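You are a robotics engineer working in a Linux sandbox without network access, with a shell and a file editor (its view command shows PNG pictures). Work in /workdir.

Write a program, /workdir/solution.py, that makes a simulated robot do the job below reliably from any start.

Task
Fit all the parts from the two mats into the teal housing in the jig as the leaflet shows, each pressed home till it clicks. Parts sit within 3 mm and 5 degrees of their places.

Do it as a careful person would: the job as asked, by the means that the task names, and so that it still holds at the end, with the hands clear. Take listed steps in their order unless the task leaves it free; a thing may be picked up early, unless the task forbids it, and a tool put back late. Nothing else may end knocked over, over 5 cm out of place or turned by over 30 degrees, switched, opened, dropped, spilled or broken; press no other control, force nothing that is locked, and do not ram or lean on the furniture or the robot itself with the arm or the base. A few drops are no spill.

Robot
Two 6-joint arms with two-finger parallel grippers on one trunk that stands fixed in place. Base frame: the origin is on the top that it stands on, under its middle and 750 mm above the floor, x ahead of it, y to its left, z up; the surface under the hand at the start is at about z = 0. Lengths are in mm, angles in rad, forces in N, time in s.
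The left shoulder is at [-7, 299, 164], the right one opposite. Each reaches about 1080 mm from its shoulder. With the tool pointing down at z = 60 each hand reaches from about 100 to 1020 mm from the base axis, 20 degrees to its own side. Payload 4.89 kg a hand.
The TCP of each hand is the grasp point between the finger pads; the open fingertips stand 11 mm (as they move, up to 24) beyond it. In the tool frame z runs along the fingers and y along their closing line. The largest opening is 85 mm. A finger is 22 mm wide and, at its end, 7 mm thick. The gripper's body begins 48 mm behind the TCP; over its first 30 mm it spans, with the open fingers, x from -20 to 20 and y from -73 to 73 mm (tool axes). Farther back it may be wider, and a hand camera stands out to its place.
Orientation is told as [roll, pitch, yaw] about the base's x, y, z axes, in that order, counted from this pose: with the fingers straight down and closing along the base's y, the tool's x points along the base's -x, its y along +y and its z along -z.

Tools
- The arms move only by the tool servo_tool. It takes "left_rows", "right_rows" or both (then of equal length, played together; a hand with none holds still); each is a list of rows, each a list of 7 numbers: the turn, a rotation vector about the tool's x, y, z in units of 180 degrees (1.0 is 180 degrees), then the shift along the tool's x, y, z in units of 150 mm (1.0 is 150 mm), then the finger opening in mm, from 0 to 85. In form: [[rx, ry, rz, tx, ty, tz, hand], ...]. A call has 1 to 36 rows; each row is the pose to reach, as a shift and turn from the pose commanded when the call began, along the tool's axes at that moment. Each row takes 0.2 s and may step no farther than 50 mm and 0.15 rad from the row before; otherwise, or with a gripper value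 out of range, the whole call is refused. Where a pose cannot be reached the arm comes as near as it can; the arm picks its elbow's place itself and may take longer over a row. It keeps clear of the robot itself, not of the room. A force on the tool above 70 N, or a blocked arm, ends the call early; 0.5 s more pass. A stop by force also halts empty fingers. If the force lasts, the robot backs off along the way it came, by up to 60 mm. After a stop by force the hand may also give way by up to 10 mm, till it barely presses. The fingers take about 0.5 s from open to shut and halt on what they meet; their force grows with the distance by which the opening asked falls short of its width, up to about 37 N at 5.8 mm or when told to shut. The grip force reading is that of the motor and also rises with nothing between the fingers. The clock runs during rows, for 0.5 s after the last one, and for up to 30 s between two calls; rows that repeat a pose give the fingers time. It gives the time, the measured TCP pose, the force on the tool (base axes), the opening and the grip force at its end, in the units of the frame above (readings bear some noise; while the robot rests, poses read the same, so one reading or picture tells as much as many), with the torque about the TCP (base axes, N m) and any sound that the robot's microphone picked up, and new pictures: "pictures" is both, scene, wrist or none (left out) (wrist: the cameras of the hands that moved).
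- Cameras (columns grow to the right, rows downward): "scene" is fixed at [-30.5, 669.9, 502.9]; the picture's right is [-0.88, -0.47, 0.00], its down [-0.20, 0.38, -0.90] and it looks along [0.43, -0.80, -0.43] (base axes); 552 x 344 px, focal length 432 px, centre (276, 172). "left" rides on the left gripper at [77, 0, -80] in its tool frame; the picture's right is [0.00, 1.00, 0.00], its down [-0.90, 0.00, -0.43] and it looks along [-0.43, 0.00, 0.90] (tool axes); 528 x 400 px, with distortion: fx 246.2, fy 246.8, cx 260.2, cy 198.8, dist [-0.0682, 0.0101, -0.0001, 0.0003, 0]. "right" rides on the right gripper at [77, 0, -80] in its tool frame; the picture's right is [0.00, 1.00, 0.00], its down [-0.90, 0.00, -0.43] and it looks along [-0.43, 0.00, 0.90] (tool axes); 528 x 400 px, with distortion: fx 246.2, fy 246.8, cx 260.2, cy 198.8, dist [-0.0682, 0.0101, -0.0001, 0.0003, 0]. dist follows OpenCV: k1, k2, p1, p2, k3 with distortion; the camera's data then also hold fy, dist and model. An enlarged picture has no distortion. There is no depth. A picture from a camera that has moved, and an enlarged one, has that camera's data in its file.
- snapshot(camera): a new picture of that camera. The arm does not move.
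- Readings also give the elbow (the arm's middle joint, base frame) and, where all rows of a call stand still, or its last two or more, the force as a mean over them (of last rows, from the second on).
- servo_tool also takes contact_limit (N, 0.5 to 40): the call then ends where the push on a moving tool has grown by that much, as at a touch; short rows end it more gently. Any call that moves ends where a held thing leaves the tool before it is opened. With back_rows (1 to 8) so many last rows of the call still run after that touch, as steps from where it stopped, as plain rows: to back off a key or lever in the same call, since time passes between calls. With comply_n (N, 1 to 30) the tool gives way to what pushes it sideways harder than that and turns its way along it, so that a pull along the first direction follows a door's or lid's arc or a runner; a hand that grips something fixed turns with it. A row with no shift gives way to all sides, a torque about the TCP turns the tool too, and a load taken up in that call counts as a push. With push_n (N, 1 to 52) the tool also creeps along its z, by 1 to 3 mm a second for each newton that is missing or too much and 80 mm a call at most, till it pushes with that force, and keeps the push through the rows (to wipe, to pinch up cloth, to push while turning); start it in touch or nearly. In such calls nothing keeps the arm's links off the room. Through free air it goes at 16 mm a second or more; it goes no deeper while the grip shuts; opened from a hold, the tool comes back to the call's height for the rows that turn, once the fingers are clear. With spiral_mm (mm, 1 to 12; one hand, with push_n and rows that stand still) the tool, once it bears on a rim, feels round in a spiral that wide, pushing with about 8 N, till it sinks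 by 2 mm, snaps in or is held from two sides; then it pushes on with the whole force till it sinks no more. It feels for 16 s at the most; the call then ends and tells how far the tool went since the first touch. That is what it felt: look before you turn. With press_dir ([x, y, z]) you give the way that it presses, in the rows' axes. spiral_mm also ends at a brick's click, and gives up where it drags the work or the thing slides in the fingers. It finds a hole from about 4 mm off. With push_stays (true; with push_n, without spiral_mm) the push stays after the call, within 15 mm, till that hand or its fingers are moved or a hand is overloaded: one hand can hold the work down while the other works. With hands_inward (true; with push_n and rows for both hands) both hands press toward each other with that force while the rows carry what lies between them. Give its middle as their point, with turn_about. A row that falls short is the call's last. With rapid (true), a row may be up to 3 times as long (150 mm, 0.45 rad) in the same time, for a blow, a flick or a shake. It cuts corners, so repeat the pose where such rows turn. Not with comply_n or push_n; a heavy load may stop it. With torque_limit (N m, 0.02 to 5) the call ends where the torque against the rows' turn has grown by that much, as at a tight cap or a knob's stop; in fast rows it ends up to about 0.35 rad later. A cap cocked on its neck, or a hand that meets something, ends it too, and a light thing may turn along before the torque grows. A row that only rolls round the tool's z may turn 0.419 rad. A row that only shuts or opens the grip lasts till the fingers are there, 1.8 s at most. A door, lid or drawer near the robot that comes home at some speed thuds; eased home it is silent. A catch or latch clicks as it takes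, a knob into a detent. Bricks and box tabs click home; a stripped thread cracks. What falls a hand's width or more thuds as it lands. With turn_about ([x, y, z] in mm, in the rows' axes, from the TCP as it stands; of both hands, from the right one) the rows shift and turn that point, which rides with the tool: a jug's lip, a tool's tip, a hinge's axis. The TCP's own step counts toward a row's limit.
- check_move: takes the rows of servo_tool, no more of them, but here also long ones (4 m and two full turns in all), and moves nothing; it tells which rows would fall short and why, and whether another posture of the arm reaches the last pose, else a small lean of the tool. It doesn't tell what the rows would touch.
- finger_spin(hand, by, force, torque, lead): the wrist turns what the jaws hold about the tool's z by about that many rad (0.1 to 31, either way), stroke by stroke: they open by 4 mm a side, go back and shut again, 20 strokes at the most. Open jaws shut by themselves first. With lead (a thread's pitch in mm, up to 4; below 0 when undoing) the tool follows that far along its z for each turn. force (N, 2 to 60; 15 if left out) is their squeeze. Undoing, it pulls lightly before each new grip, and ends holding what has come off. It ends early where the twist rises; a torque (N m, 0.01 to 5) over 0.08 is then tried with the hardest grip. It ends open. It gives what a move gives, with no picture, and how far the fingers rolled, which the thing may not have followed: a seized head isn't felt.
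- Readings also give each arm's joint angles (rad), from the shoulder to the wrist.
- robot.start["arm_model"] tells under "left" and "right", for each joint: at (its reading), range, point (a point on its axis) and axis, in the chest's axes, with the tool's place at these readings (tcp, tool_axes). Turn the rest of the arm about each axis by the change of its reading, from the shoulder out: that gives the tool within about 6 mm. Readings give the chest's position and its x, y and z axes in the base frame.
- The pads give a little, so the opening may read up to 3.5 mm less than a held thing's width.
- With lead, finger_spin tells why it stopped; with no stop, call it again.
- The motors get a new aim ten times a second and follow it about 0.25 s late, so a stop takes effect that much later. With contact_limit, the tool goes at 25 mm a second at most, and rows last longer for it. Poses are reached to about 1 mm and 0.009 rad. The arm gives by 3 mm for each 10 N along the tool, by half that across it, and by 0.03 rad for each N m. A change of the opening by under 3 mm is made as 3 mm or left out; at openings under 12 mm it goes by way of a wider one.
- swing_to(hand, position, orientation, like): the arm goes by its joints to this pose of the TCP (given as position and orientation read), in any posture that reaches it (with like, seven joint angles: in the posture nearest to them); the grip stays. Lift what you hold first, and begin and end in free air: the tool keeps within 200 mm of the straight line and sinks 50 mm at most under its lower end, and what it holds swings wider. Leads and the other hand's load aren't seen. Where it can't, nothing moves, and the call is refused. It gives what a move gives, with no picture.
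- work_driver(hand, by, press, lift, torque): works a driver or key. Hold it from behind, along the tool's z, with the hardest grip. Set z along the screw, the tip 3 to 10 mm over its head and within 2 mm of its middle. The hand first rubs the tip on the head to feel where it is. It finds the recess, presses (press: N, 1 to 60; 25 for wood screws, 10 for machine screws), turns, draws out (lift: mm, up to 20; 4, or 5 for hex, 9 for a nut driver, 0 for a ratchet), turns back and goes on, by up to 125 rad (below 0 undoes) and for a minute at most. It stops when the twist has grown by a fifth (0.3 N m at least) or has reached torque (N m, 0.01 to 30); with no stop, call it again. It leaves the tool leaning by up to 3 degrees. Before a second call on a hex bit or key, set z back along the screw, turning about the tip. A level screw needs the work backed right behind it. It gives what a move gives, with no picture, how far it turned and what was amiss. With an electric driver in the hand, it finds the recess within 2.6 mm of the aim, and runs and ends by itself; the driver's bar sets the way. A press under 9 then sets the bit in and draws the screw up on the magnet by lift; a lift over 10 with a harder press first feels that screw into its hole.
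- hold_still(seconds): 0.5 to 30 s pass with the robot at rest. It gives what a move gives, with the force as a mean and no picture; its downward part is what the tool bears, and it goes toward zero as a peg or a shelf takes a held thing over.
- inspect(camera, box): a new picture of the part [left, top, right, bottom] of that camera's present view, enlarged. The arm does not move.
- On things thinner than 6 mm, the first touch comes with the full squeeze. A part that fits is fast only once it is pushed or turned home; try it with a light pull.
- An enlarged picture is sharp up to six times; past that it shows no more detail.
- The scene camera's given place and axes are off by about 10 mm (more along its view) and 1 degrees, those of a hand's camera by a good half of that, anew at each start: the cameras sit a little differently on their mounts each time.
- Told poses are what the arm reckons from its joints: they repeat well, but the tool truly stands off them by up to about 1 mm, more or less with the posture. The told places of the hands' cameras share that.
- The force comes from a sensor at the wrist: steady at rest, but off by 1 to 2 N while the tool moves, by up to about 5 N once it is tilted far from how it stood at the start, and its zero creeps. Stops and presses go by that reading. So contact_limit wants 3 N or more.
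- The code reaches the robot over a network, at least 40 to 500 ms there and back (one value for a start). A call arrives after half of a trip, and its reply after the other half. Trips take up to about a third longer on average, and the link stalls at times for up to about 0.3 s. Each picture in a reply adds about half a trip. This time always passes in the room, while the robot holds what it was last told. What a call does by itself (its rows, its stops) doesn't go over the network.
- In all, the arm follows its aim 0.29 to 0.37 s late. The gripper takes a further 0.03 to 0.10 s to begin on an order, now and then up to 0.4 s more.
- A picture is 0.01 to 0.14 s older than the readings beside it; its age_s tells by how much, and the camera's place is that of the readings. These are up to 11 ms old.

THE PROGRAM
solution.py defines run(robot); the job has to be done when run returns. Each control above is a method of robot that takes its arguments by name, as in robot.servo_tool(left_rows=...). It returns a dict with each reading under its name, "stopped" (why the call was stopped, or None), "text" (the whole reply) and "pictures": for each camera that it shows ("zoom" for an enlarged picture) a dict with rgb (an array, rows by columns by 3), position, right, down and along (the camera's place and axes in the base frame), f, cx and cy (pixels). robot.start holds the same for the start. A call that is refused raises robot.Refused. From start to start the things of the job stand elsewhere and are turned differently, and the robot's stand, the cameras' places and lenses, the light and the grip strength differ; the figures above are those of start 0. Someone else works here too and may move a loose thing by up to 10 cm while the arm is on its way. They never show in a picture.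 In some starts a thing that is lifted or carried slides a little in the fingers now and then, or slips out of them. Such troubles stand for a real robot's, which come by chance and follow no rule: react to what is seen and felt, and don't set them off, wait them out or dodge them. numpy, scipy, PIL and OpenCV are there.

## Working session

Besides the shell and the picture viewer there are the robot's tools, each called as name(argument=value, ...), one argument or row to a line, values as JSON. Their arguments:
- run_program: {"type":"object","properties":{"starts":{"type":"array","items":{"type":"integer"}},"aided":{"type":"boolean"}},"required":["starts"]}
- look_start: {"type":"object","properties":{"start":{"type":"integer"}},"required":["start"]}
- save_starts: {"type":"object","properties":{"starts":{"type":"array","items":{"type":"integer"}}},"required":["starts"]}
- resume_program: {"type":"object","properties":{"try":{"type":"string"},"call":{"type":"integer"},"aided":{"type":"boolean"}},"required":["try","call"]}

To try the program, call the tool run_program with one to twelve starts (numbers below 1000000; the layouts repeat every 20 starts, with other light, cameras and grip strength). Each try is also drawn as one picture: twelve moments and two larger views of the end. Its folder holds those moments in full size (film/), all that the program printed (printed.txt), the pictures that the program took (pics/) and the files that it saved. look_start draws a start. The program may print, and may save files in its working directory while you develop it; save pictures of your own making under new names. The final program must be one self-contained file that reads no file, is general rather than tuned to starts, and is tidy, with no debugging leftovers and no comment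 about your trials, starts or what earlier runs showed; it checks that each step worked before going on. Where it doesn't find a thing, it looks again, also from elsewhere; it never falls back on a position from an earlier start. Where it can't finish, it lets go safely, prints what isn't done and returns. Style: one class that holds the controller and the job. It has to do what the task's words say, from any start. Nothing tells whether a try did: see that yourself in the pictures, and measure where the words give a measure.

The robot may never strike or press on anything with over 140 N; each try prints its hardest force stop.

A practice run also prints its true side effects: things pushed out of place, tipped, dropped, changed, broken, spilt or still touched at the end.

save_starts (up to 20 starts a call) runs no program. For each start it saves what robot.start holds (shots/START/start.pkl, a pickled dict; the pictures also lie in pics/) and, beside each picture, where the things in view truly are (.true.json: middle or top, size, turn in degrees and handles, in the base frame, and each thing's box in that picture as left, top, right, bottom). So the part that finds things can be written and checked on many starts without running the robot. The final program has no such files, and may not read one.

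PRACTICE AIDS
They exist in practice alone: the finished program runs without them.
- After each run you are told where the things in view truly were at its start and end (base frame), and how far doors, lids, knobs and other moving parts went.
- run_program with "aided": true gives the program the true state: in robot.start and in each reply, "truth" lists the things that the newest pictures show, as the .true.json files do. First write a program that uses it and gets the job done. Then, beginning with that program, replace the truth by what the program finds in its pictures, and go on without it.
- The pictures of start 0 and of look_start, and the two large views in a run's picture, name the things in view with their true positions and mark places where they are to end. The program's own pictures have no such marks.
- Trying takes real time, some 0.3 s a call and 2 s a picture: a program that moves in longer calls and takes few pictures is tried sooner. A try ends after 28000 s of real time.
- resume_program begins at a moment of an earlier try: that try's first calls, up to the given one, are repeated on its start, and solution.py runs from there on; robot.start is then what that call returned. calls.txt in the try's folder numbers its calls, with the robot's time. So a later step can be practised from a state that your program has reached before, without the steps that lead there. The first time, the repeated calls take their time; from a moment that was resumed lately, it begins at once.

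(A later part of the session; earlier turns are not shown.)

run_program(
  starts=[84,85,86,87,88,89,90,91,92,93,94,95],
)

```text
start 84: the program ran to its end; ended at 1327 s after 838 calls; force stops 0; side effects: none; picture: runs/057_start84/film.png
truly, at the start (base frame, mm): main camera middle [395.0, 87.0, 15.0], turned -86.0 degrees; wide-angle camera middle [392.0, 141.0, 14.0], turned -86.0 degrees; earpiece speaker middle [389.0, 193.0, 14.0], turned -86.0 degrees; selfie camera middle [386.0, 241.0, 14.0], turned -86.0 degrees; headphone socket middle [308.0, 238.0, 14.0], turned -86.0 degrees; mainboard middle [402.0, -221.0, 13.0], turned -91.0 degrees; battery pack middle [307.0, 91.0, 14.0], turned -86.0 degrees; side key module middle [315.0, -251.0, 13.0], turned -91.0 degrees; aerial module middle [314.0, -299.0, 13.0], turned -91.0 degrees; buzzer motor middle [208.0, 131.0, 13.0], turned -86.0 degrees; loudspeaker middle [211.0, 76.0, 14.0], turned -86.0 degrees; charging board middle [212.0, -216.0, 14.0], turned -91.0 degrees; card reader middle [400.0, -289.0, 12.0], turned -91.0 degrees; shield can middle [399.0, -343.0, 12.0], turned -91.0 degrees; charging coil middle [311.0, 176.0, 12.0], turned -86.0 degrees; link board middle [307.0, -203.0, 12.0], turned -91.0 degrees
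truly, at the end (base frame, mm): main camera middle [375.0, -46.0, 15.0], turned -90.0 degrees; wide-angle camera middle [354.0, -46.0, 15.0], turned -90.0 degrees; earpiece speaker middle [380.0, -69.0, 14.0], turned -91.0 degrees; selfie camera middle [380.0, -87.0, 14.0], turned -91.0 degrees; mainboard middle [354.0, -81.0, 13.0], turned -90.0 degrees; battery pack middle [301.0, -62.0, 14.0], turned -90.0 degrees; aerial module middle [281.0, -98.0, 13.0], turned -89.0 degrees; buzzer motor middle [255.0, -45.0, 14.0], turned -90.0 degrees; loudspeaker middle [239.0, -48.0, 14.0], turned -90.0 degrees; charging board middle [245.0, -85.0, 14.0], turned -90.0 degrees; card reader middle [354.0, -69.0, 17.0], turned -89.0 degrees; charging coil middle [303.0, -62.0, 18.0], turned -90.0 degrees; link board middle [301.0, -98.0, 17.0], turned -90.0 degrees; short cover plate middle [378.0, -80.0, 18.0], turned -90.0 degrees; long cover plate middle [239.0, -70.0, 18.0], turned -90.0 degrees
All parts clicked home.

start 85: the program ran to its end; ended at 1232 s after 858 calls; force stops 0; side effects: none; picture: runs/057_start85/film.png
truly, at the start (base frame, mm): main camera middle [351.0, 141.0, 15.0], turned -61.0 degrees; wide-angle camera middle [325.0, 188.0, 14.0], turned -61.0 degrees; mainboard middle [420.0, -237.0, 13.0], turned -85.0 degrees; battery pack middle [270.0, 107.0, 14.0], turned -61.0 degrees; side key module middle [338.0, -277.0, 13.0], turned -85.0 degrees; aerial module middle [342.0, -325.0, 13.0], turned -85.0 degrees; loudspeaker middle [190.0, 52.0, 14.0], turned -61.0 degrees; charging board middle [231.0, -254.0, 14.0], turned -85.0 degrees; card reader middle [427.0, -305.0, 12.0], turned -85.0 degrees; shield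 can middle [431.0, -359.0, 12.0], turned -85.0 degrees; charging coil middle [237.0, 185.0, 12.0], turned -61.0 degrees; link board middle [323.0, -230.0, 12.0], turned -85.0 degrees; short cover plate middle [244.0, -335.0, 12.0], turned -85.0 degrees; long cover plate middle [125.0, 169.0, 12.0], turned -61.0 degrees; leaflet middle [614.0, -70.0, 133.0], turned -90.0 degrees; scuffed housing middle [473.0, -70.0, 5.0], turned 3.0 degrees
truly, at the end (base frame, mm): main camera middle [375.0, -46.0, 15.0], turned -90.0 degrees; wide-angle camera middle [354.0, -46.0, 15.0], turned -90.0 degrees; mainboard middle [354.0, -81.0, 13.0], turned -90.0 degrees; battery pack middle [301.0, -62.0, 14.0], turned -90.0 degrees; aerial module middle [281.0, -98.0, 13.0], turned -90.0 degrees; buzzer motor middle [255.0, -45.0, 14.0], turned -90.0 degrees; loudspeaker middle [239.0, -48.0, 14.0], turned -91.0 degrees; charging board middle [245.0, -85.0, 14.0], turned -91.0 degrees; card reader middle [354.0, -69.0, 17.0], turned -90.0 degrees; shield can middle [354.0, -86.0, 17.0], turned -90.0 degrees; charging coil middle [303.0, -62.0, 18.0], turned -89.0 degrees; link board middle [301.0, -98.0, 17.0], turned -90.0 degrees; short cover plate middle [378.0, -80.0, 18.0], turned -90.0 degrees; long cover plate middle [239.0, -70.0, 18.0], turned -90.0 degrees
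All parts clicked home.

start 86: the program ran to its end; ended at 1129 s after 858 calls; force stops 0; side effects: none; picture: runs/057_start86/film.png
truly, at the start (base frame, mm): main camera middle [422.0, 193.0, 15.0], turned -95.0 degrees; wide-angle camera middle [427.0, 246.0, 14.0], turned -95.0 degrees; earpiece speaker middle [431.0, 298.0, 14.0], turned -95.0 degrees; selfie camera middle [434.0, 346.0, 14.0], turned -95.0 degrees; headphone socket middle [357.0, 354.0, 14.0], turned -95.0 degrees; mainboard middle [359.0, -129.0, 13.0], turned -106.0 degrees; battery pack middle [335.0, 209.0, 14.0], turned -95.0 degrees; side key module middle [267.0, -136.0, 13.0], turned -106.0 degrees; aerial module middle [254.0, -182.0, 13.0], turned -106.0 degrees; buzzer motor middle [243.0, 263.0, 13.0], turned -95.0 degrees; loudspeaker middle [239.0, 207.0, 14.0], turned -95.0 degrees; charging board middle [176.0, -76.0, 14.0], turned -106.0 degrees; card reader middle [340.0, -195.0, 12.0], turned -106.0 degrees; charging coil middle [352.0, 292.0, 12.0], turned -95.0 degrees; link board middle [271.0, -87.0, 12.0], turned -106.0 degrees; long cover plate middle [249.0, 341.0, 12.0], turned -95.0 degrees
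truly, at the end (base frame, mm): main camera middle [375.0, 54.0, 15.0], turned -91.0 degrees; wide-angle camera middle [354.0, 54.0, 15.0], turned -89.0 degrees; earpiece speaker middle [380.0, 31.0, 14.0], turned -90.0 degrees; selfie camera middle [380.0, 14.0, 14.0], turned -89.0 degrees; headphone socket middle [378.0, 1.0, 14.0], turned -92.0 degrees; mainboard middle [354.0, 19.0, 13.0], turned -90.0 degrees; battery pack middle [301.0, 38.0, 14.0], turned -90.0 degrees; aerial module middle [281.0, 3.0, 13.0], turned -91.0 degrees; buzzer motor middle [255.0, 55.0, 14.0], turned -90.0 degrees; loudspeaker middle [239.0, 53.0, 14.0], turned -91.0 degrees; charging board middle [245.0, 16.0, 14.0], turned -90.0 degrees; card reader middle [354.0, 31.0, 17.0], turned -90.0 degrees; shield can middle [354.0, 15.0, 17.0], turned -90.0 degrees; charging coil middle [303.0, 38.0, 18.0], turned -90.0 degrees; link board middle [301.0, 3.0, 17.0], turned -90.0 degrees; short cover plate middle [378.0, 20.0, 18.0], turned -90.0 degrees
All parts clicked home.

start 87: the program ran to its end; ended at 1123 s after 816 calls; force stops 0; side effects: none; picture: runs/057_start87/film.png
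truly, at the start (base frame, mm): main camera middle [397.0, 161.0, 15.0], turned -93.0 degrees; wide-angle camera middle [401.0, 215.0, 14.0], turned -93.0 degrees; earpiece speaker middle [404.0, 267.0, 14.0], turned -93.0 degrees; selfie camera middle [407.0, 315.0, 14.0], turned -93.0 degrees; headphone socket middle [329.0, 322.0, 14.0], turned -93.0 degrees; mainboard middle [347.0, -153.0, 13.0], turned -99.0 degrees; battery pack middle [310.0, 177.0, 14.0], turned -93.0 degrees; side key module middle [257.0, -172.0, 13.0], turned -99.0 degrees; aerial module middle [250.0, -219.0, 13.0], turned -99.0 degrees; loudspeaker middle [214.0, 173.0, 14.0], turned -93.0 degrees; charging board middle [159.0, -125.0, 14.0], turned -99.0 degrees; charging coil middle [325.0, 260.0, 12.0], turned -93.0 degrees; link board middle [254.0, -123.0, 12.0], turned -99.0 degrees; short cover plate middle [153.0, -207.0, 12.0], turned -99.0 degrees; long cover plate middle [222.0, 306.0, 12.0], turned -93.0 degrees; leaflet middle [614.0, 30.0, 133.0], turned -90.0 degrees
truly, at the end (base frame, mm): main camera middle [375.0, 54.0, 15.0], turned -90.0 degrees; wide-angle camera middle [354.0, 54.0, 15.0], turned -90.0 degrees; earpiece speaker middle [380.0, 31.0, 14.0], turned -90.0 degrees; selfie camera middle [380.0, 14.0, 14.0], turned -90.0 degrees; headphone socket middle [378.0, 1.0, 14.0], turned -90.0 degrees; mainboard middle [354.0, 19.0, 13.0], turned -90.0 degrees; battery pack middle [301.0, 38.0, 14.0], turned -90.0 degrees; aerial module middle [281.0, 3.0, 13.0], turned -90.0 degrees; buzzer motor middle [255.0, 55.0, 14.0], turned -90.0 degrees; loudspeaker middle [239.0, 53.0, 14.0], turned -90.0 degrees; charging board middle [245.0, 16.0, 14.0],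 turned -89.0 degrees; charging coil middle [303.0, 39.0, 18.0], turned -90.0 degrees; link board middle [301.0, 3.0, 17.0], turned -90.0 degrees; short cover plate middle [378.0, 20.0, 18.0], turned -90.0 degrees; long cover plate middle [239.0, 30.0, 18.0], turned -90.0 degrees
All parts clicked home.

start 88: the program ran to its end; ended at 1259 s after 892 calls; force stops 0; side effects: none; picture: runs/057_start88/film.png
truly, at the start (base frame, mm): main camera middle [375.0, 175.0, 15.0], turned -96.0 degrees; wide-angle camera middle [381.0, 229.0, 14.0], turned -96.0 degrees; earpiece speaker middle [387.0, 280.0, 14.0], turned -96.0 degrees; selfie camera middle [392.0, 328.0, 14.0], turned -96.0 degrees; headphone socket middle [315.0, 339.0, 14.0], turned -96.0 degrees; mainboard middle [453.0, -142.0, 13.0], turned -87.0 degrees; battery pack middle [289.0, 195.0, 14.0], turned -96.0 degrees; side key module middle [369.0, -179.0, 13.0], turned -87.0 degrees; aerial module middle [372.0, -227.0, 13.0], turned -87.0 degrees; buzzer motor middle [198.0, 251.0, 13.0], turned -96.0 degrees; loudspeaker middle [192.0, 196.0, 14.0], turned -96.0 degrees; charging board middle [263.0, -153.0, 14.0], turned -87.0 degrees; card reader middle [457.0, -210.0, 12.0], turned -87.0 degrees; shield can middle [460.0, -264.0, 12.0], turned -87.0 degrees; charging coil middle [308.0, 277.0, 12.0], turned -96.0 degrees; link board middle [356.0, -132.0, 12.0], turned -87.0 degrees
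truly, at the end (base frame, mm): main camera middle [375.0, 54.0, 15.0], turned -90.0 degrees; wide-angle camera middle [354.0, 54.0, 15.0], turned -90.0 degrees; earpiece speaker middle [380.0, 31.0, 14.0], turned -90.0 degrees; selfie camera middle [379.0, 14.0, 14.0], turned -90.0 degrees; mainboard middle [354.0, 19.0, 13.0], turned -90.0 degrees; battery pack middle [300.0, 38.0, 14.0], turned -90.0 degrees; side key module middle [319.0, 3.0, 13.0], turned -90.0 degrees; aerial module middle [280.0, 3.0, 13.0], turned -89.0 degrees; buzzer motor middle [255.0, 55.0, 14.0], turned -91.0 degrees; loudspeaker middle [239.0, 53.0, 14.0], turned -89.0 degrees; charging board middle [245.0, 16.0, 14.0], turned -90.0 degrees; card reader middle [354.0, 31.0, 17.0], turned -90.0 degrees; shield can middle [354.0, 15.0, 17.0], turned -89.0 degrees; charging coil middle [302.0, 38.0, 18.0], turned -90.0 degrees; link board middle [300.0, 3.0, 17.0], turned -90.0 degrees; long cover plate middle [239.0, 30.0, 18.0], turned -90.0 degrees
All parts clicked home.

start 89: the program ran to its end; ended at 1156 s after 866 calls; force stops 0; side effects: none; picture: runs/057_start89/film.png
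truly, at the start (base frame, mm): main camera middle [436.0, 135.0, 15.0], turned -75.0 degrees; wide-angle camera middle [422.0, 187.0, 14.0], turned -75.0 degrees; earpiece speaker middle [409.0, 237.0, 14.0], turned -75.0 degrees; mainboard middle [407.0, -230.0, 13.0], turned -80.0 degrees; battery pack middle [349.0, 121.0, 14.0], turned -75.0 degrees; side key module middle [328.0, -277.0, 13.0], turned -80.0 degrees; aerial module middle [337.0, -324.0, 13.0], turned -80.0 degrees; loudspeaker middle [259.0, 87.0, 14.0], turned -75.0 degrees; charging board middle [220.0, -264.0, 14.0], turned -80.0 degrees; card reader middle [419.0, -297.0, 12.0], turned -80.0 degrees; shield can middle [429.0, -350.0, 12.0], turned -80.0 degrees; charging coil middle [336.0, 205.0, 12.0], turned -75.0 degrees; link board middle [309.0, -232.0, 12.0], turned -80.0 degrees; short cover plate middle [240.0, -344.0, 12.0], turned -80.0 degrees; long cover plate middle [224.0, 216.0, 12.0], turned -75.0 degrees; leaflet middle [614.0, -70.0, 133.0], turned -90.0 degrees
truly, at the end (base frame, mm): main camera middle [375.0, -46.0, 15.0], turned -90.0 degrees; wide-angle camera middle [354.0, -46.0, 15.0], turned -90.0 degrees; mainboard middle [354.0, -81.0, 13.0], turned -90.0 degrees; battery pack middle [301.0, -62.0, 14.0], turned -90.0 degrees; aerial module middle [281.0, -98.0, 13.0], turned -90.0 degrees; buzzer motor middle [255.0, -45.0, 14.0], turned -90.0 degrees; loudspeaker middle [239.0, -48.0, 14.0], turned -90.0 degrees; charging board middle [245.0, -85.0, 14.0], turned -89.0 degrees; card reader middle [354.0, -69.0, 17.0], turned -90.0 degrees; shield can middle [354.0, -86.0, 17.0], turned -90.0 degrees; charging coil middle [303.0, -62.0, 18.0], turned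 -90.0 degrees; link board middle [301.0, -98.0, 17.0], turned -90.0 degrees; short cover plate middle [378.0, -80.0, 18.0], turned -90.0 degrees; long cover plate middle [239.0, -70.0, 18.0], turned -90.0 degrees
All parts clicked home.

start 90: the program ran to its end; ended at 1274 s after 871 calls; force stops 0; side effects: none; picture: runs/057_start90/film.png
truly, at the start (base frame, mm): main camera middle [360.0, 50.0, 15.0], turned -78.0 degrees; wide-angle camera middle [349.0, 102.0, 14.0], turned -78.0 degrees; earpiece speaker middle [338.0, 153.0, 14.0], turned -78.0 degrees; selfie camera middle [328.0, 200.0, 14.0], turned -78.0 degrees; mainboard middle [387.0, -283.0, 13.0], turned -74.0 degrees; battery pack middle [272.0, 41.0, 14.0], turned -78.0 degrees; side key module middle [313.0, -338.0, 13.0], turned -74.0 degrees; aerial module middle [327.0, -384.0, 13.0], turned -74.0 degrees; card reader middle [406.0, -348.0, 12.0], turned -74.0 degrees; shield can middle [421.0, -400.0, 12.0], turned -74.0 degrees; charging coil middle [264.0, 125.0, 12.0], turned -78.0 degrees; link board middle [290.0, -294.0, 12.0], turned -74.0 degrees; short cover plate middle [233.0, -413.0, 12.0], turned -74.0 degrees; leaflet middle [614.0, -120.0, 133.0], turned -90.0 degrees; scuffed housing middle [473.0, -120.0, 5.0], turned 3.0 degrees; teal housing middle [308.0, -120.0, 15.0], turned -90.0 degrees
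truly, at the end (base frame, mm): main camera middle [375.0, -96.0, 15.0], turned -90.0 degrees; wide-angle camera middle [354.0, -96.0, 15.0], turned -90.0 degrees; earpiece speaker middle [380.0, -119.0, 14.0], turned -90.0 degrees; selfie camera middle [380.0, -137.0, 14.0], turned -90.0 degrees; mainboard middle [354.0, -131.0, 13.0], turned -91.0 degrees; battery pack middle [301.0, -112.0, 14.0], turned -90.0 degrees; side key module middle [319.0, -148.0, 13.0], turned -90.0 degrees; aerial module middle [281.0, -148.0, 13.0], turned -89.0 degrees; buzzer motor middle [255.0, -95.0, 14.0], turned -90.0 degrees; loudspeaker middle [239.0, -98.0, 14.0], turned -89.0 degrees; charging board middle [245.0, -135.0, 14.0], turned -90.0 degrees; card reader middle [354.0, -119.0, 17.0], turned -90.0 degrees; shield can middle [354.0, -136.0, 17.0], turned -90.0 degrees; charging coil middle [303.0, -112.0, 18.0], turned -90.0 degrees; link board middle [301.0, -148.0, 17.0], turned -90.0 degrees; long cover plate middle [239.0, -120.0, 18.0], turned -90.0 degrees
All parts clicked home.

start 91: the program ran to its end; ended at 1371 s after 912 calls; force stops 0; side effects: none; picture: runs/057_start91/film.png
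truly, at the start (base frame, mm): main camera middle [406.0, 205.0, 15.0], turned -91.0 degrees; wide-angle camera middle [407.0, 259.0, 14.0], turned -91.0 degrees; earpiece speaker middle [408.0, 311.0, 14.0], turned -91.0 degrees; selfie camera middle [408.0, 359.0, 14.0], turned -91.0 degrees; headphone socket middle [330.0, 362.0, 14.0], turned -91.0 degrees; mainboard middle [344.0, -153.0, 13.0], turned -99.0 degrees; battery pack middle [318.0, 216.0, 14.0], turned -91.0 degrees; side key module middle [254.0, -172.0, 13.0], turned -99.0 degrees; aerial module middle [247.0, -219.0, 13.0], turned -99.0 degrees; buzzer motor middle [223.0, 264.0, 13.0], turned -91.0 degrees; loudspeaker middle [222.0, 208.0, 14.0], turned -91.0 degrees; charging board middle [157.0, -124.0, 14.0], turned -99.0 degrees; charging coil middle [329.0, 300.0, 12.0], turned -91.0 degrees; link board middle [252.0, -123.0, 12.0], turned -99.0 degrees; short cover plate middle [150.0, -206.0, 12.0], turned -99.0 degrees; long cover plate middle [224.0, 342.0, 12.0], turned -91.0 degrees
truly, at the end (base frame, mm): main camera middle [375.0, 54.0, 15.0], turned -90.0 degrees; wide-angle camera middle [354.0, 54.0, 15.0], turned -90.0 degrees; earpiece speaker middle [380.0, 31.0, 14.0], turned -90.0 degrees; selfie camera middle [379.0, 14.0, 14.0], turned -92.0 degrees; mainboard middle [354.0, 19.0, 13.0], turned -90.0 degrees; battery pack middle [300.0, 38.0, 14.0], turned -90.0 degrees; aerial module middle [280.0, 3.0, 13.0], turned -89.0 degrees; buzzer motor middle [255.0, 55.0, 14.0], turned -90.0 degrees; loudspeaker middle [239.0, 53.0, 14.0], turned -90.0 degrees; charging board middle [245.0, 16.0, 14.0], turned -89.0 degrees; card reader middle [354.0, 31.0, 17.0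], turned -90.0 degrees; charging coil middle [302.0, 38.0, 18.0], turned -90.0 degrees; link board middle [300.0, 3.0, 17.0], turned -90.0 degrees; short cover plate middle [378.0, 20.0, 18.0], turned -90.0 degrees; long cover plate middle [239.0, 30.0, 18.0], turned -90.0 degrees
A part slipped out of the fingers.
The short cover is not home yet; looking for it again.
All parts clicked home.

start 92: the program ran to its end; ended at 1204 s after 859 calls; force stops 0; side effects: none; picture: runs/057_start92/film.png
truly, at the start (base frame, mm): main camera middle [460.0, 100.0, 15.0], turned -82.0 degrees; wide-angle camera middle [452.0, 153.0, 14.0], turned -82.0 degrees; earpiece speaker middle [444.0, 205.0, 14.0], turned -82.0 degrees; selfie camera middle [438.0, 252.0, 14.0], turned -82.0 degrees; mainboard middle [429.0, -213.0, 13.0], turned -77.0 degrees; battery pack middle [371.0, 97.0, 14.0], turned -82.0 degrees; side key module middle [353.0, -263.0, 13.0], turned -77.0 degrees; aerial module middle [363.0, -310.0, 13.0], turned -77.0 degrees; buzzer motor middle [269.0, 129.0, 13.0], turned -82.0 degrees; loudspeaker middle [277.0, 73.0, 14.0], turned -82.0 degrees; charging board middle [244.0, -255.0, 14.0], turned -77.0 degrees; card reader middle [444.0, -279.0, 12.0], turned -77.0 degrees; shield can middle [456.0, -332.0, 12.0], turned -77.0 degrees; charging coil middle [369.0, 182.0, 12.0], turned -82.0 degrees; link board middle [332.0, -219.0, 12.0], turned -77.0 degrees; short cover plate middle [268.0, -334.0, 12.0], turned -77.0 degrees
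truly, at the end (base frame, mm): main camera middle [375.0, -46.0, 15.0], turned -90.0 degrees; wide-angle camera middle [354.0, -46.0, 15.0], turned -90.0 degrees; earpiece speaker middle [380.0, -69.0, 14.0], turned -90.0 degrees; selfie camera middle [380.0, -86.0, 14.0], turned -91.0 degrees; mainboard middle [354.0, -81.0, 13.0], turned -90.0 degrees; battery pack middle [301.0, -62.0, 14.0], turned -90.0 degrees; aerial module middle [281.0, -97.0, 13.0], turned -89.0 degrees; buzzer motor middle [255.0, -45.0, 14.0], turned -90.0 degrees; loudspeaker middle [239.0, -47.0, 14.0], turned -92.0 degrees; charging board middle [245.0, -84.0, 14.0], turned -91.0 degrees; card reader middle [354.0, -69.0, 17.0], turned -90.0 degrees; shield can middle [354.0, -85.0, 17.0], turned -90.0 degrees; charging coil middle [303.0, -62.0, 18.0], turned -90.0 degrees; link board middle [301.0, -97.0, 17.0], turned -90.0 degrees; short cover plate middle [378.0, -80.0, 18.0], turned -90.0 degrees; long cover plate middle [239.0, -70.0, 18.0], turned -90.0 degrees
A part slipped out of the fingers.
The charging board is not home yet; looking for it again.
All parts clicked home.

start 93: the program ran to its end; ended at 1292 s after 857 calls; force stops 0; side effects: none; picture: runs/057_start93/film.png
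truly, at the start (base frame, mm): main camera middle [423.0, 274.0, 15.0], turned -57.0 degrees; wide-angle camera middle [393.0, 319.0, 14.0], turned -57.0 degrees; earpiece speaker middle [365.0, 363.0, 14.0], turned -57.0 degrees; selfie camera middle [339.0, 403.0, 14.0], turned -57.0 degrees; headphone socket middle [272.0, 362.0, 14.0], turned -57.0 degrees; mainboard middle [358.0, -122.0, 13.0], turned -69.0 degrees; battery pack middle [344.0, 234.0, 14.0], turned -57.0 degrees; side key module middle [289.0, -183.0, 13.0], turned -69.0 degrees; aerial module middle [306.0, -227.0, 13.0], turned -69.0 degrees; buzzer motor middle [238.0, 220.0, 13.0], turned -57.0 degrees; loudspeaker middle [269.0, 173.0, 14.0], turned -57.0 degrees; card reader middle [382.0, -186.0, 12.0], turned -69.0 degrees; shield can middle [401.0, -236.0, 12.0], turned -69.0 degrees; charging coil middle [306.0, 310.0, 12.0], turned -57.0 degrees; link board middle [262.0, -141.0, 12.0], turned -69.0 degrees; long cover plate middle [196.0, 285.0, 12.0], turned -57.0 degrees
truly, at the end (base frame, mm): main camera middle [375.0, 54.0, 15.0], turned -90.0 degrees; battery pack middle [301.0, 38.0, 14.0], turned -90.0 degrees; aerial module middle [281.0, 2.0, 13.0], turned -90.0 degrees; buzzer motor middle [255.0, 55.0, 14.0], turned -90.0 degrees; loudspeaker middle [239.0, 52.0, 14.0], turned -90.0 degrees; charging board middle [245.0, 15.0, 14.0], turned -90.0 degrees; charging coil middle [303.0, 38.0, 18.0], turned -91.0 degrees; link board middle [301.0, 2.0, 17.0], turned -90.0 degrees; long cover plate middle [239.0, 30.0, 18.0], turned -89.0 degrees
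All parts clicked home.

start 94: the program ran to its end; ended at 1202 s after 844 calls; force stops 0; side effects: none; picture: runs/057_start94/film.png
truly, at the start (base frame, mm): main camera middle [397.0, 174.0, 15.0], turned -102.0 degrees; wide-angle camera middle [408.0, 227.0, 14.0], turned -102.0 degrees; earpiece speaker middle [419.0, 278.0, 14.0], turned -102.0 degrees; selfie camera middle [429.0, 325.0, 14.0], turned -102.0 degrees; headphone socket middle [353.0, 343.0, 14.0], turned -102.0 degrees; mainboard middle [429.0, -198.0, 13.0], turned -113.0 degrees; battery pack middle [313.0, 202.0, 14.0], turned -102.0 degrees; side key module middle [337.0, -193.0, 13.0], turned -113.0 degrees; aerial module middle [318.0, -237.0, 13.0], turned -113.0 degrees; buzzer motor middle [229.0, 267.0, 13.0], turned -102.0 degrees; loudspeaker middle [217.0, 212.0, 14.0], turned -102.0 degrees; charging board middle [255.0, -122.0, 14.0], turned -113.0 degrees; card reader middle [402.0, -260.0, 12.0], turned -113.0 degrees; shield can middle [381.0, -310.0, 12.0], turned -113.0 degrees; charging coil middle [340.0, 283.0, 12.0], turned -102.0 degrees; link board middle [347.0, -145.0, 12.0], turned -113.0 degrees
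truly, at the end (base frame, mm): main camera middle [375.0, 54.0, 15.0], turned -90.0 degrees; wide-angle camera middle [354.0, 54.0, 15.0], turned -90.0 degrees; earpiece speaker middle [380.0, 31.0, 14.0], turned -90.0 degrees; selfie camera middle [380.0, 14.0, 14.0], turned -90.0 degrees; mainboard middle [354.0, 19.0, 13.0], turned -90.0 degrees; battery pack middle [301.0, 38.0, 14.0], turned -90.0 degrees; aerial module middle [281.0, 3.0, 13.0], turned -90.0 degrees; buzzer motor middle [255.0, 55.0, 14.0], turned -90.0 degrees; loudspeaker middle [239.0, 53.0, 14.0], turned -90.0 degrees; charging board middle [245.0, 16.0, 14.0], turned -90.0 degrees; card reader middle [354.0, 31.0, 17.0], turned -90.0 degrees; shield can middle [354.0, 15.0, 17.0], turned -90.0 degrees; charging coil middle [303.0, 38.0, 18.0], turned -90.0 degrees; link board middle [301.0, 3.0, 17.0], turned -90.0 degrees; short cover plate middle [378.0, 20.0, 18.0], turned -91.0 degrees; long cover plate middle [239.0, 30.0, 18.0], turned -90.0 degrees
All parts clicked home.

start 95: the program ran to its end; ended at 1762 s after 2090 calls; force stops 0; side effects: none; picture: runs/057_start95/film.png
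truly, at the start (base frame, mm): main camera middle [294.0, 672.0, 15.0], turned -104.0 degrees; wide-angle camera middle [308.0, 724.0, 14.0], turned -104.0 degrees; earpiece speaker middle [321.0, 774.0, 14.0], turned -104.0 degrees; selfie camera middle [333.0, 821.0, 14.0], turned -104.0 degrees; headphone socket middle [258.0, 842.0, 14.0], turned -104.0 degrees; mainboard middle [342.0, 360.0, 13.0], turned -81.0 degrees; battery pack middle [211.0, 703.0, 14.0], turned -104.0 degrees; side key module middle [261.0, 315.0, 13.0], turned -81.0 degrees; aerial module middle [269.0, 268.0, 13.0], turned -81.0 degrees; buzzer motor middle [130.0, 772.0, 13.0], turned -104.0 degrees; loudspeaker middle [116.0, 718.0, 14.0], turned -104.0 degrees; charging board middle [154.0, 331.0, 14.0], turned -81.0 degrees; card reader middle [352.0, 292.0, 12.0], turned -81.0 degrees; shield can middle [360.0, 239.0, 12.0], turned -81.0 degrees; charging coil middle [242.0, 782.0, 12.0], turned -104.0 degrees; link board middle [244.0, 361.0, 12.0], turned -81.0 degrees
truly, at the end (base frame, mm): main camera middle [375.0, 554.0, 15.0], turned -90.0 degrees; wide-angle camera middle [354.0, 554.0, 15.0], turned -90.0 degrees; earpiece speaker middle [380.0, 531.0, 14.0], turned -90.0 degrees; selfie camera middle [380.0, 514.0, 14.0], turned -90.0 degrees; headphone socket middle [378.0, 501.0, 14.0], turned -90.0 degrees; mainboard middle [354.0, 519.0, 13.0], turned -89.0 degrees; battery pack middle [301.0, 538.0, 14.0], turned -90.0 degrees; aerial module middle [281.0, 503.0, 13.0], turned -90.0 degrees; buzzer motor middle [255.0, 555.0, 14.0], turned -90.0 degrees; loudspeaker middle [239.0, 553.0, 14.0], turned -89.0 degrees; charging board middle [245.0, 516.0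, 14.0], turned -90.0 degrees; card reader middle [354.0, 531.0, 17.0], turned -90.0 degrees; charging coil middle [303.0, 538.0, 18.0], turned -89.0 degrees; link board middle [301.0, 503.0, 17.0], turned -90.0 degrees; short cover plate middle [378.0, 520.0, 18.0], turned -91.0 degrees; long cover plate middle [239.0, 530.0, 18.0], turned -90.0 degrees
The charging board is not home yet; looking for it again.
The charging board is not home yet; looking for it again.
The charging board is not home yet; looking for it again.
All parts clicked home.
```

```bash
cd /workdir; cmp solution.py dev/final_057.py && cmp solution.py runs/057_start95/solution.py && echo identical; python3 - <<'EOF'
import cv2,glob,numpy as np
ims=[]
for s in (91,93,95):
    fs=sorted(glob.glob('/workdir/runs/057_start%d/pics/*.png'%s), key=lambda f:int(f.split('/')[-1].split('_')[0]))
    film=sorted(glob.glob('/workdir/runs/057_start%d/film/*.png'%s))[-1]
    a=cv2.resize(cv2.imread(film),(640,400)); b=cv2.resize(cv2.imread(fs[-1]),(528,400))
    row=np.hstack([a,b]); cv2.putText(row,'start %d'%s,(5,22),0,.8,(0,255,255),2); ims.append(row)
cv2.imwrite('/workdir/dev/b.png',np.vstack(ims))
EOF
```

```text
identical
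```

View /workdir/dev/b.png

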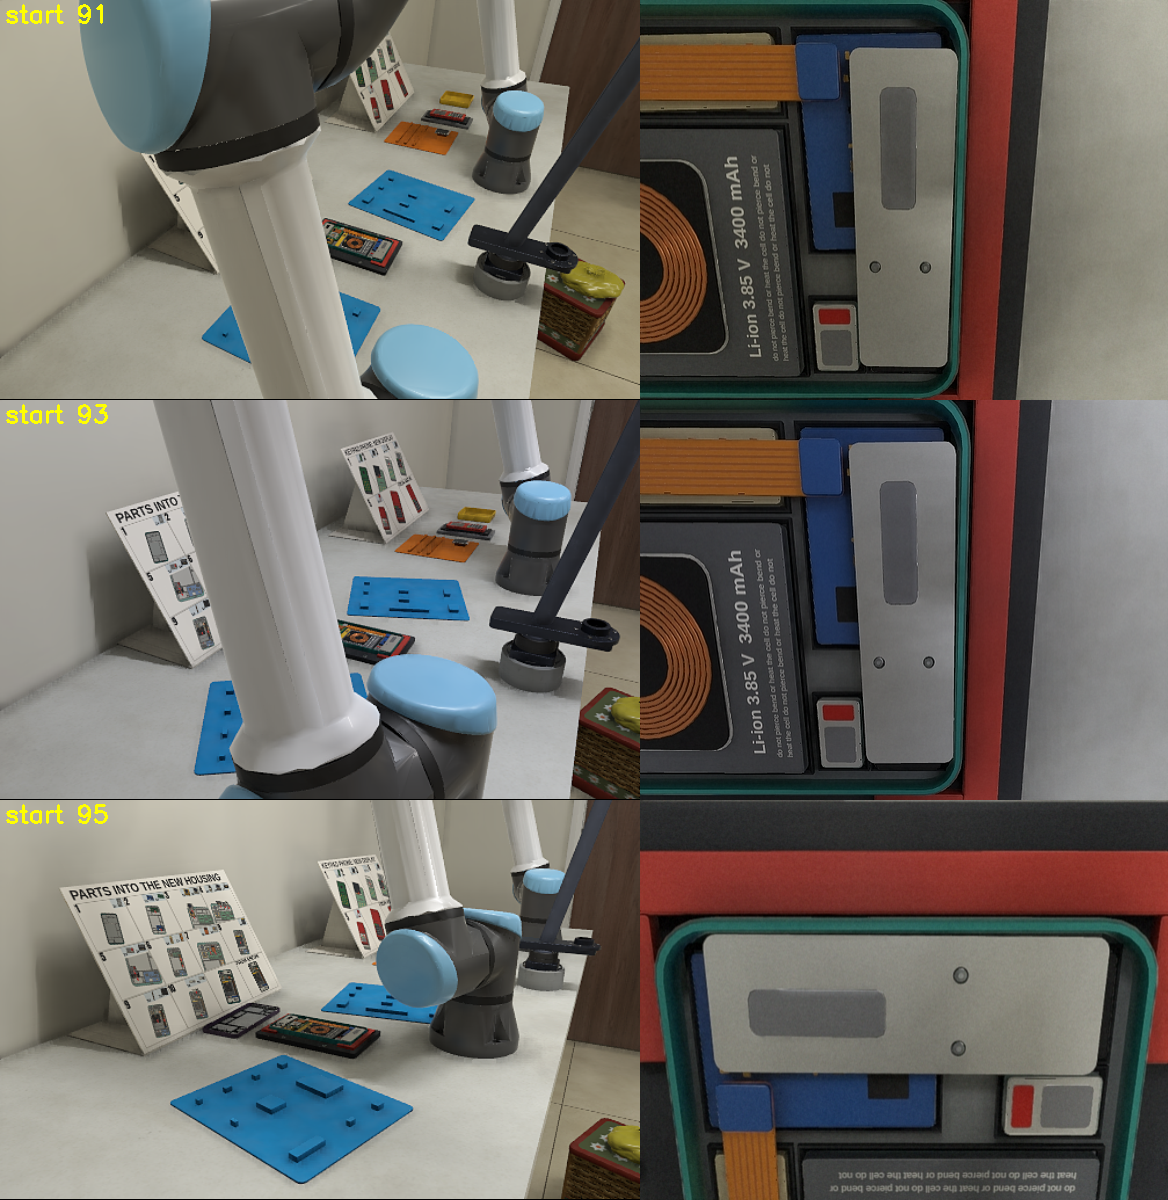

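```bash
cd /workdir && cmp solution.py dev/final_057.py && echo same && python3 -c "import ast;ast.parse(open('solution.py').read());print('parses')" && wc -l solution.py && grep -nE "open\(|imwrite|imread|pickle|truth|np\.load|np\.save" solution.py | head
```

```text
same
parses
1353 solution.py
```

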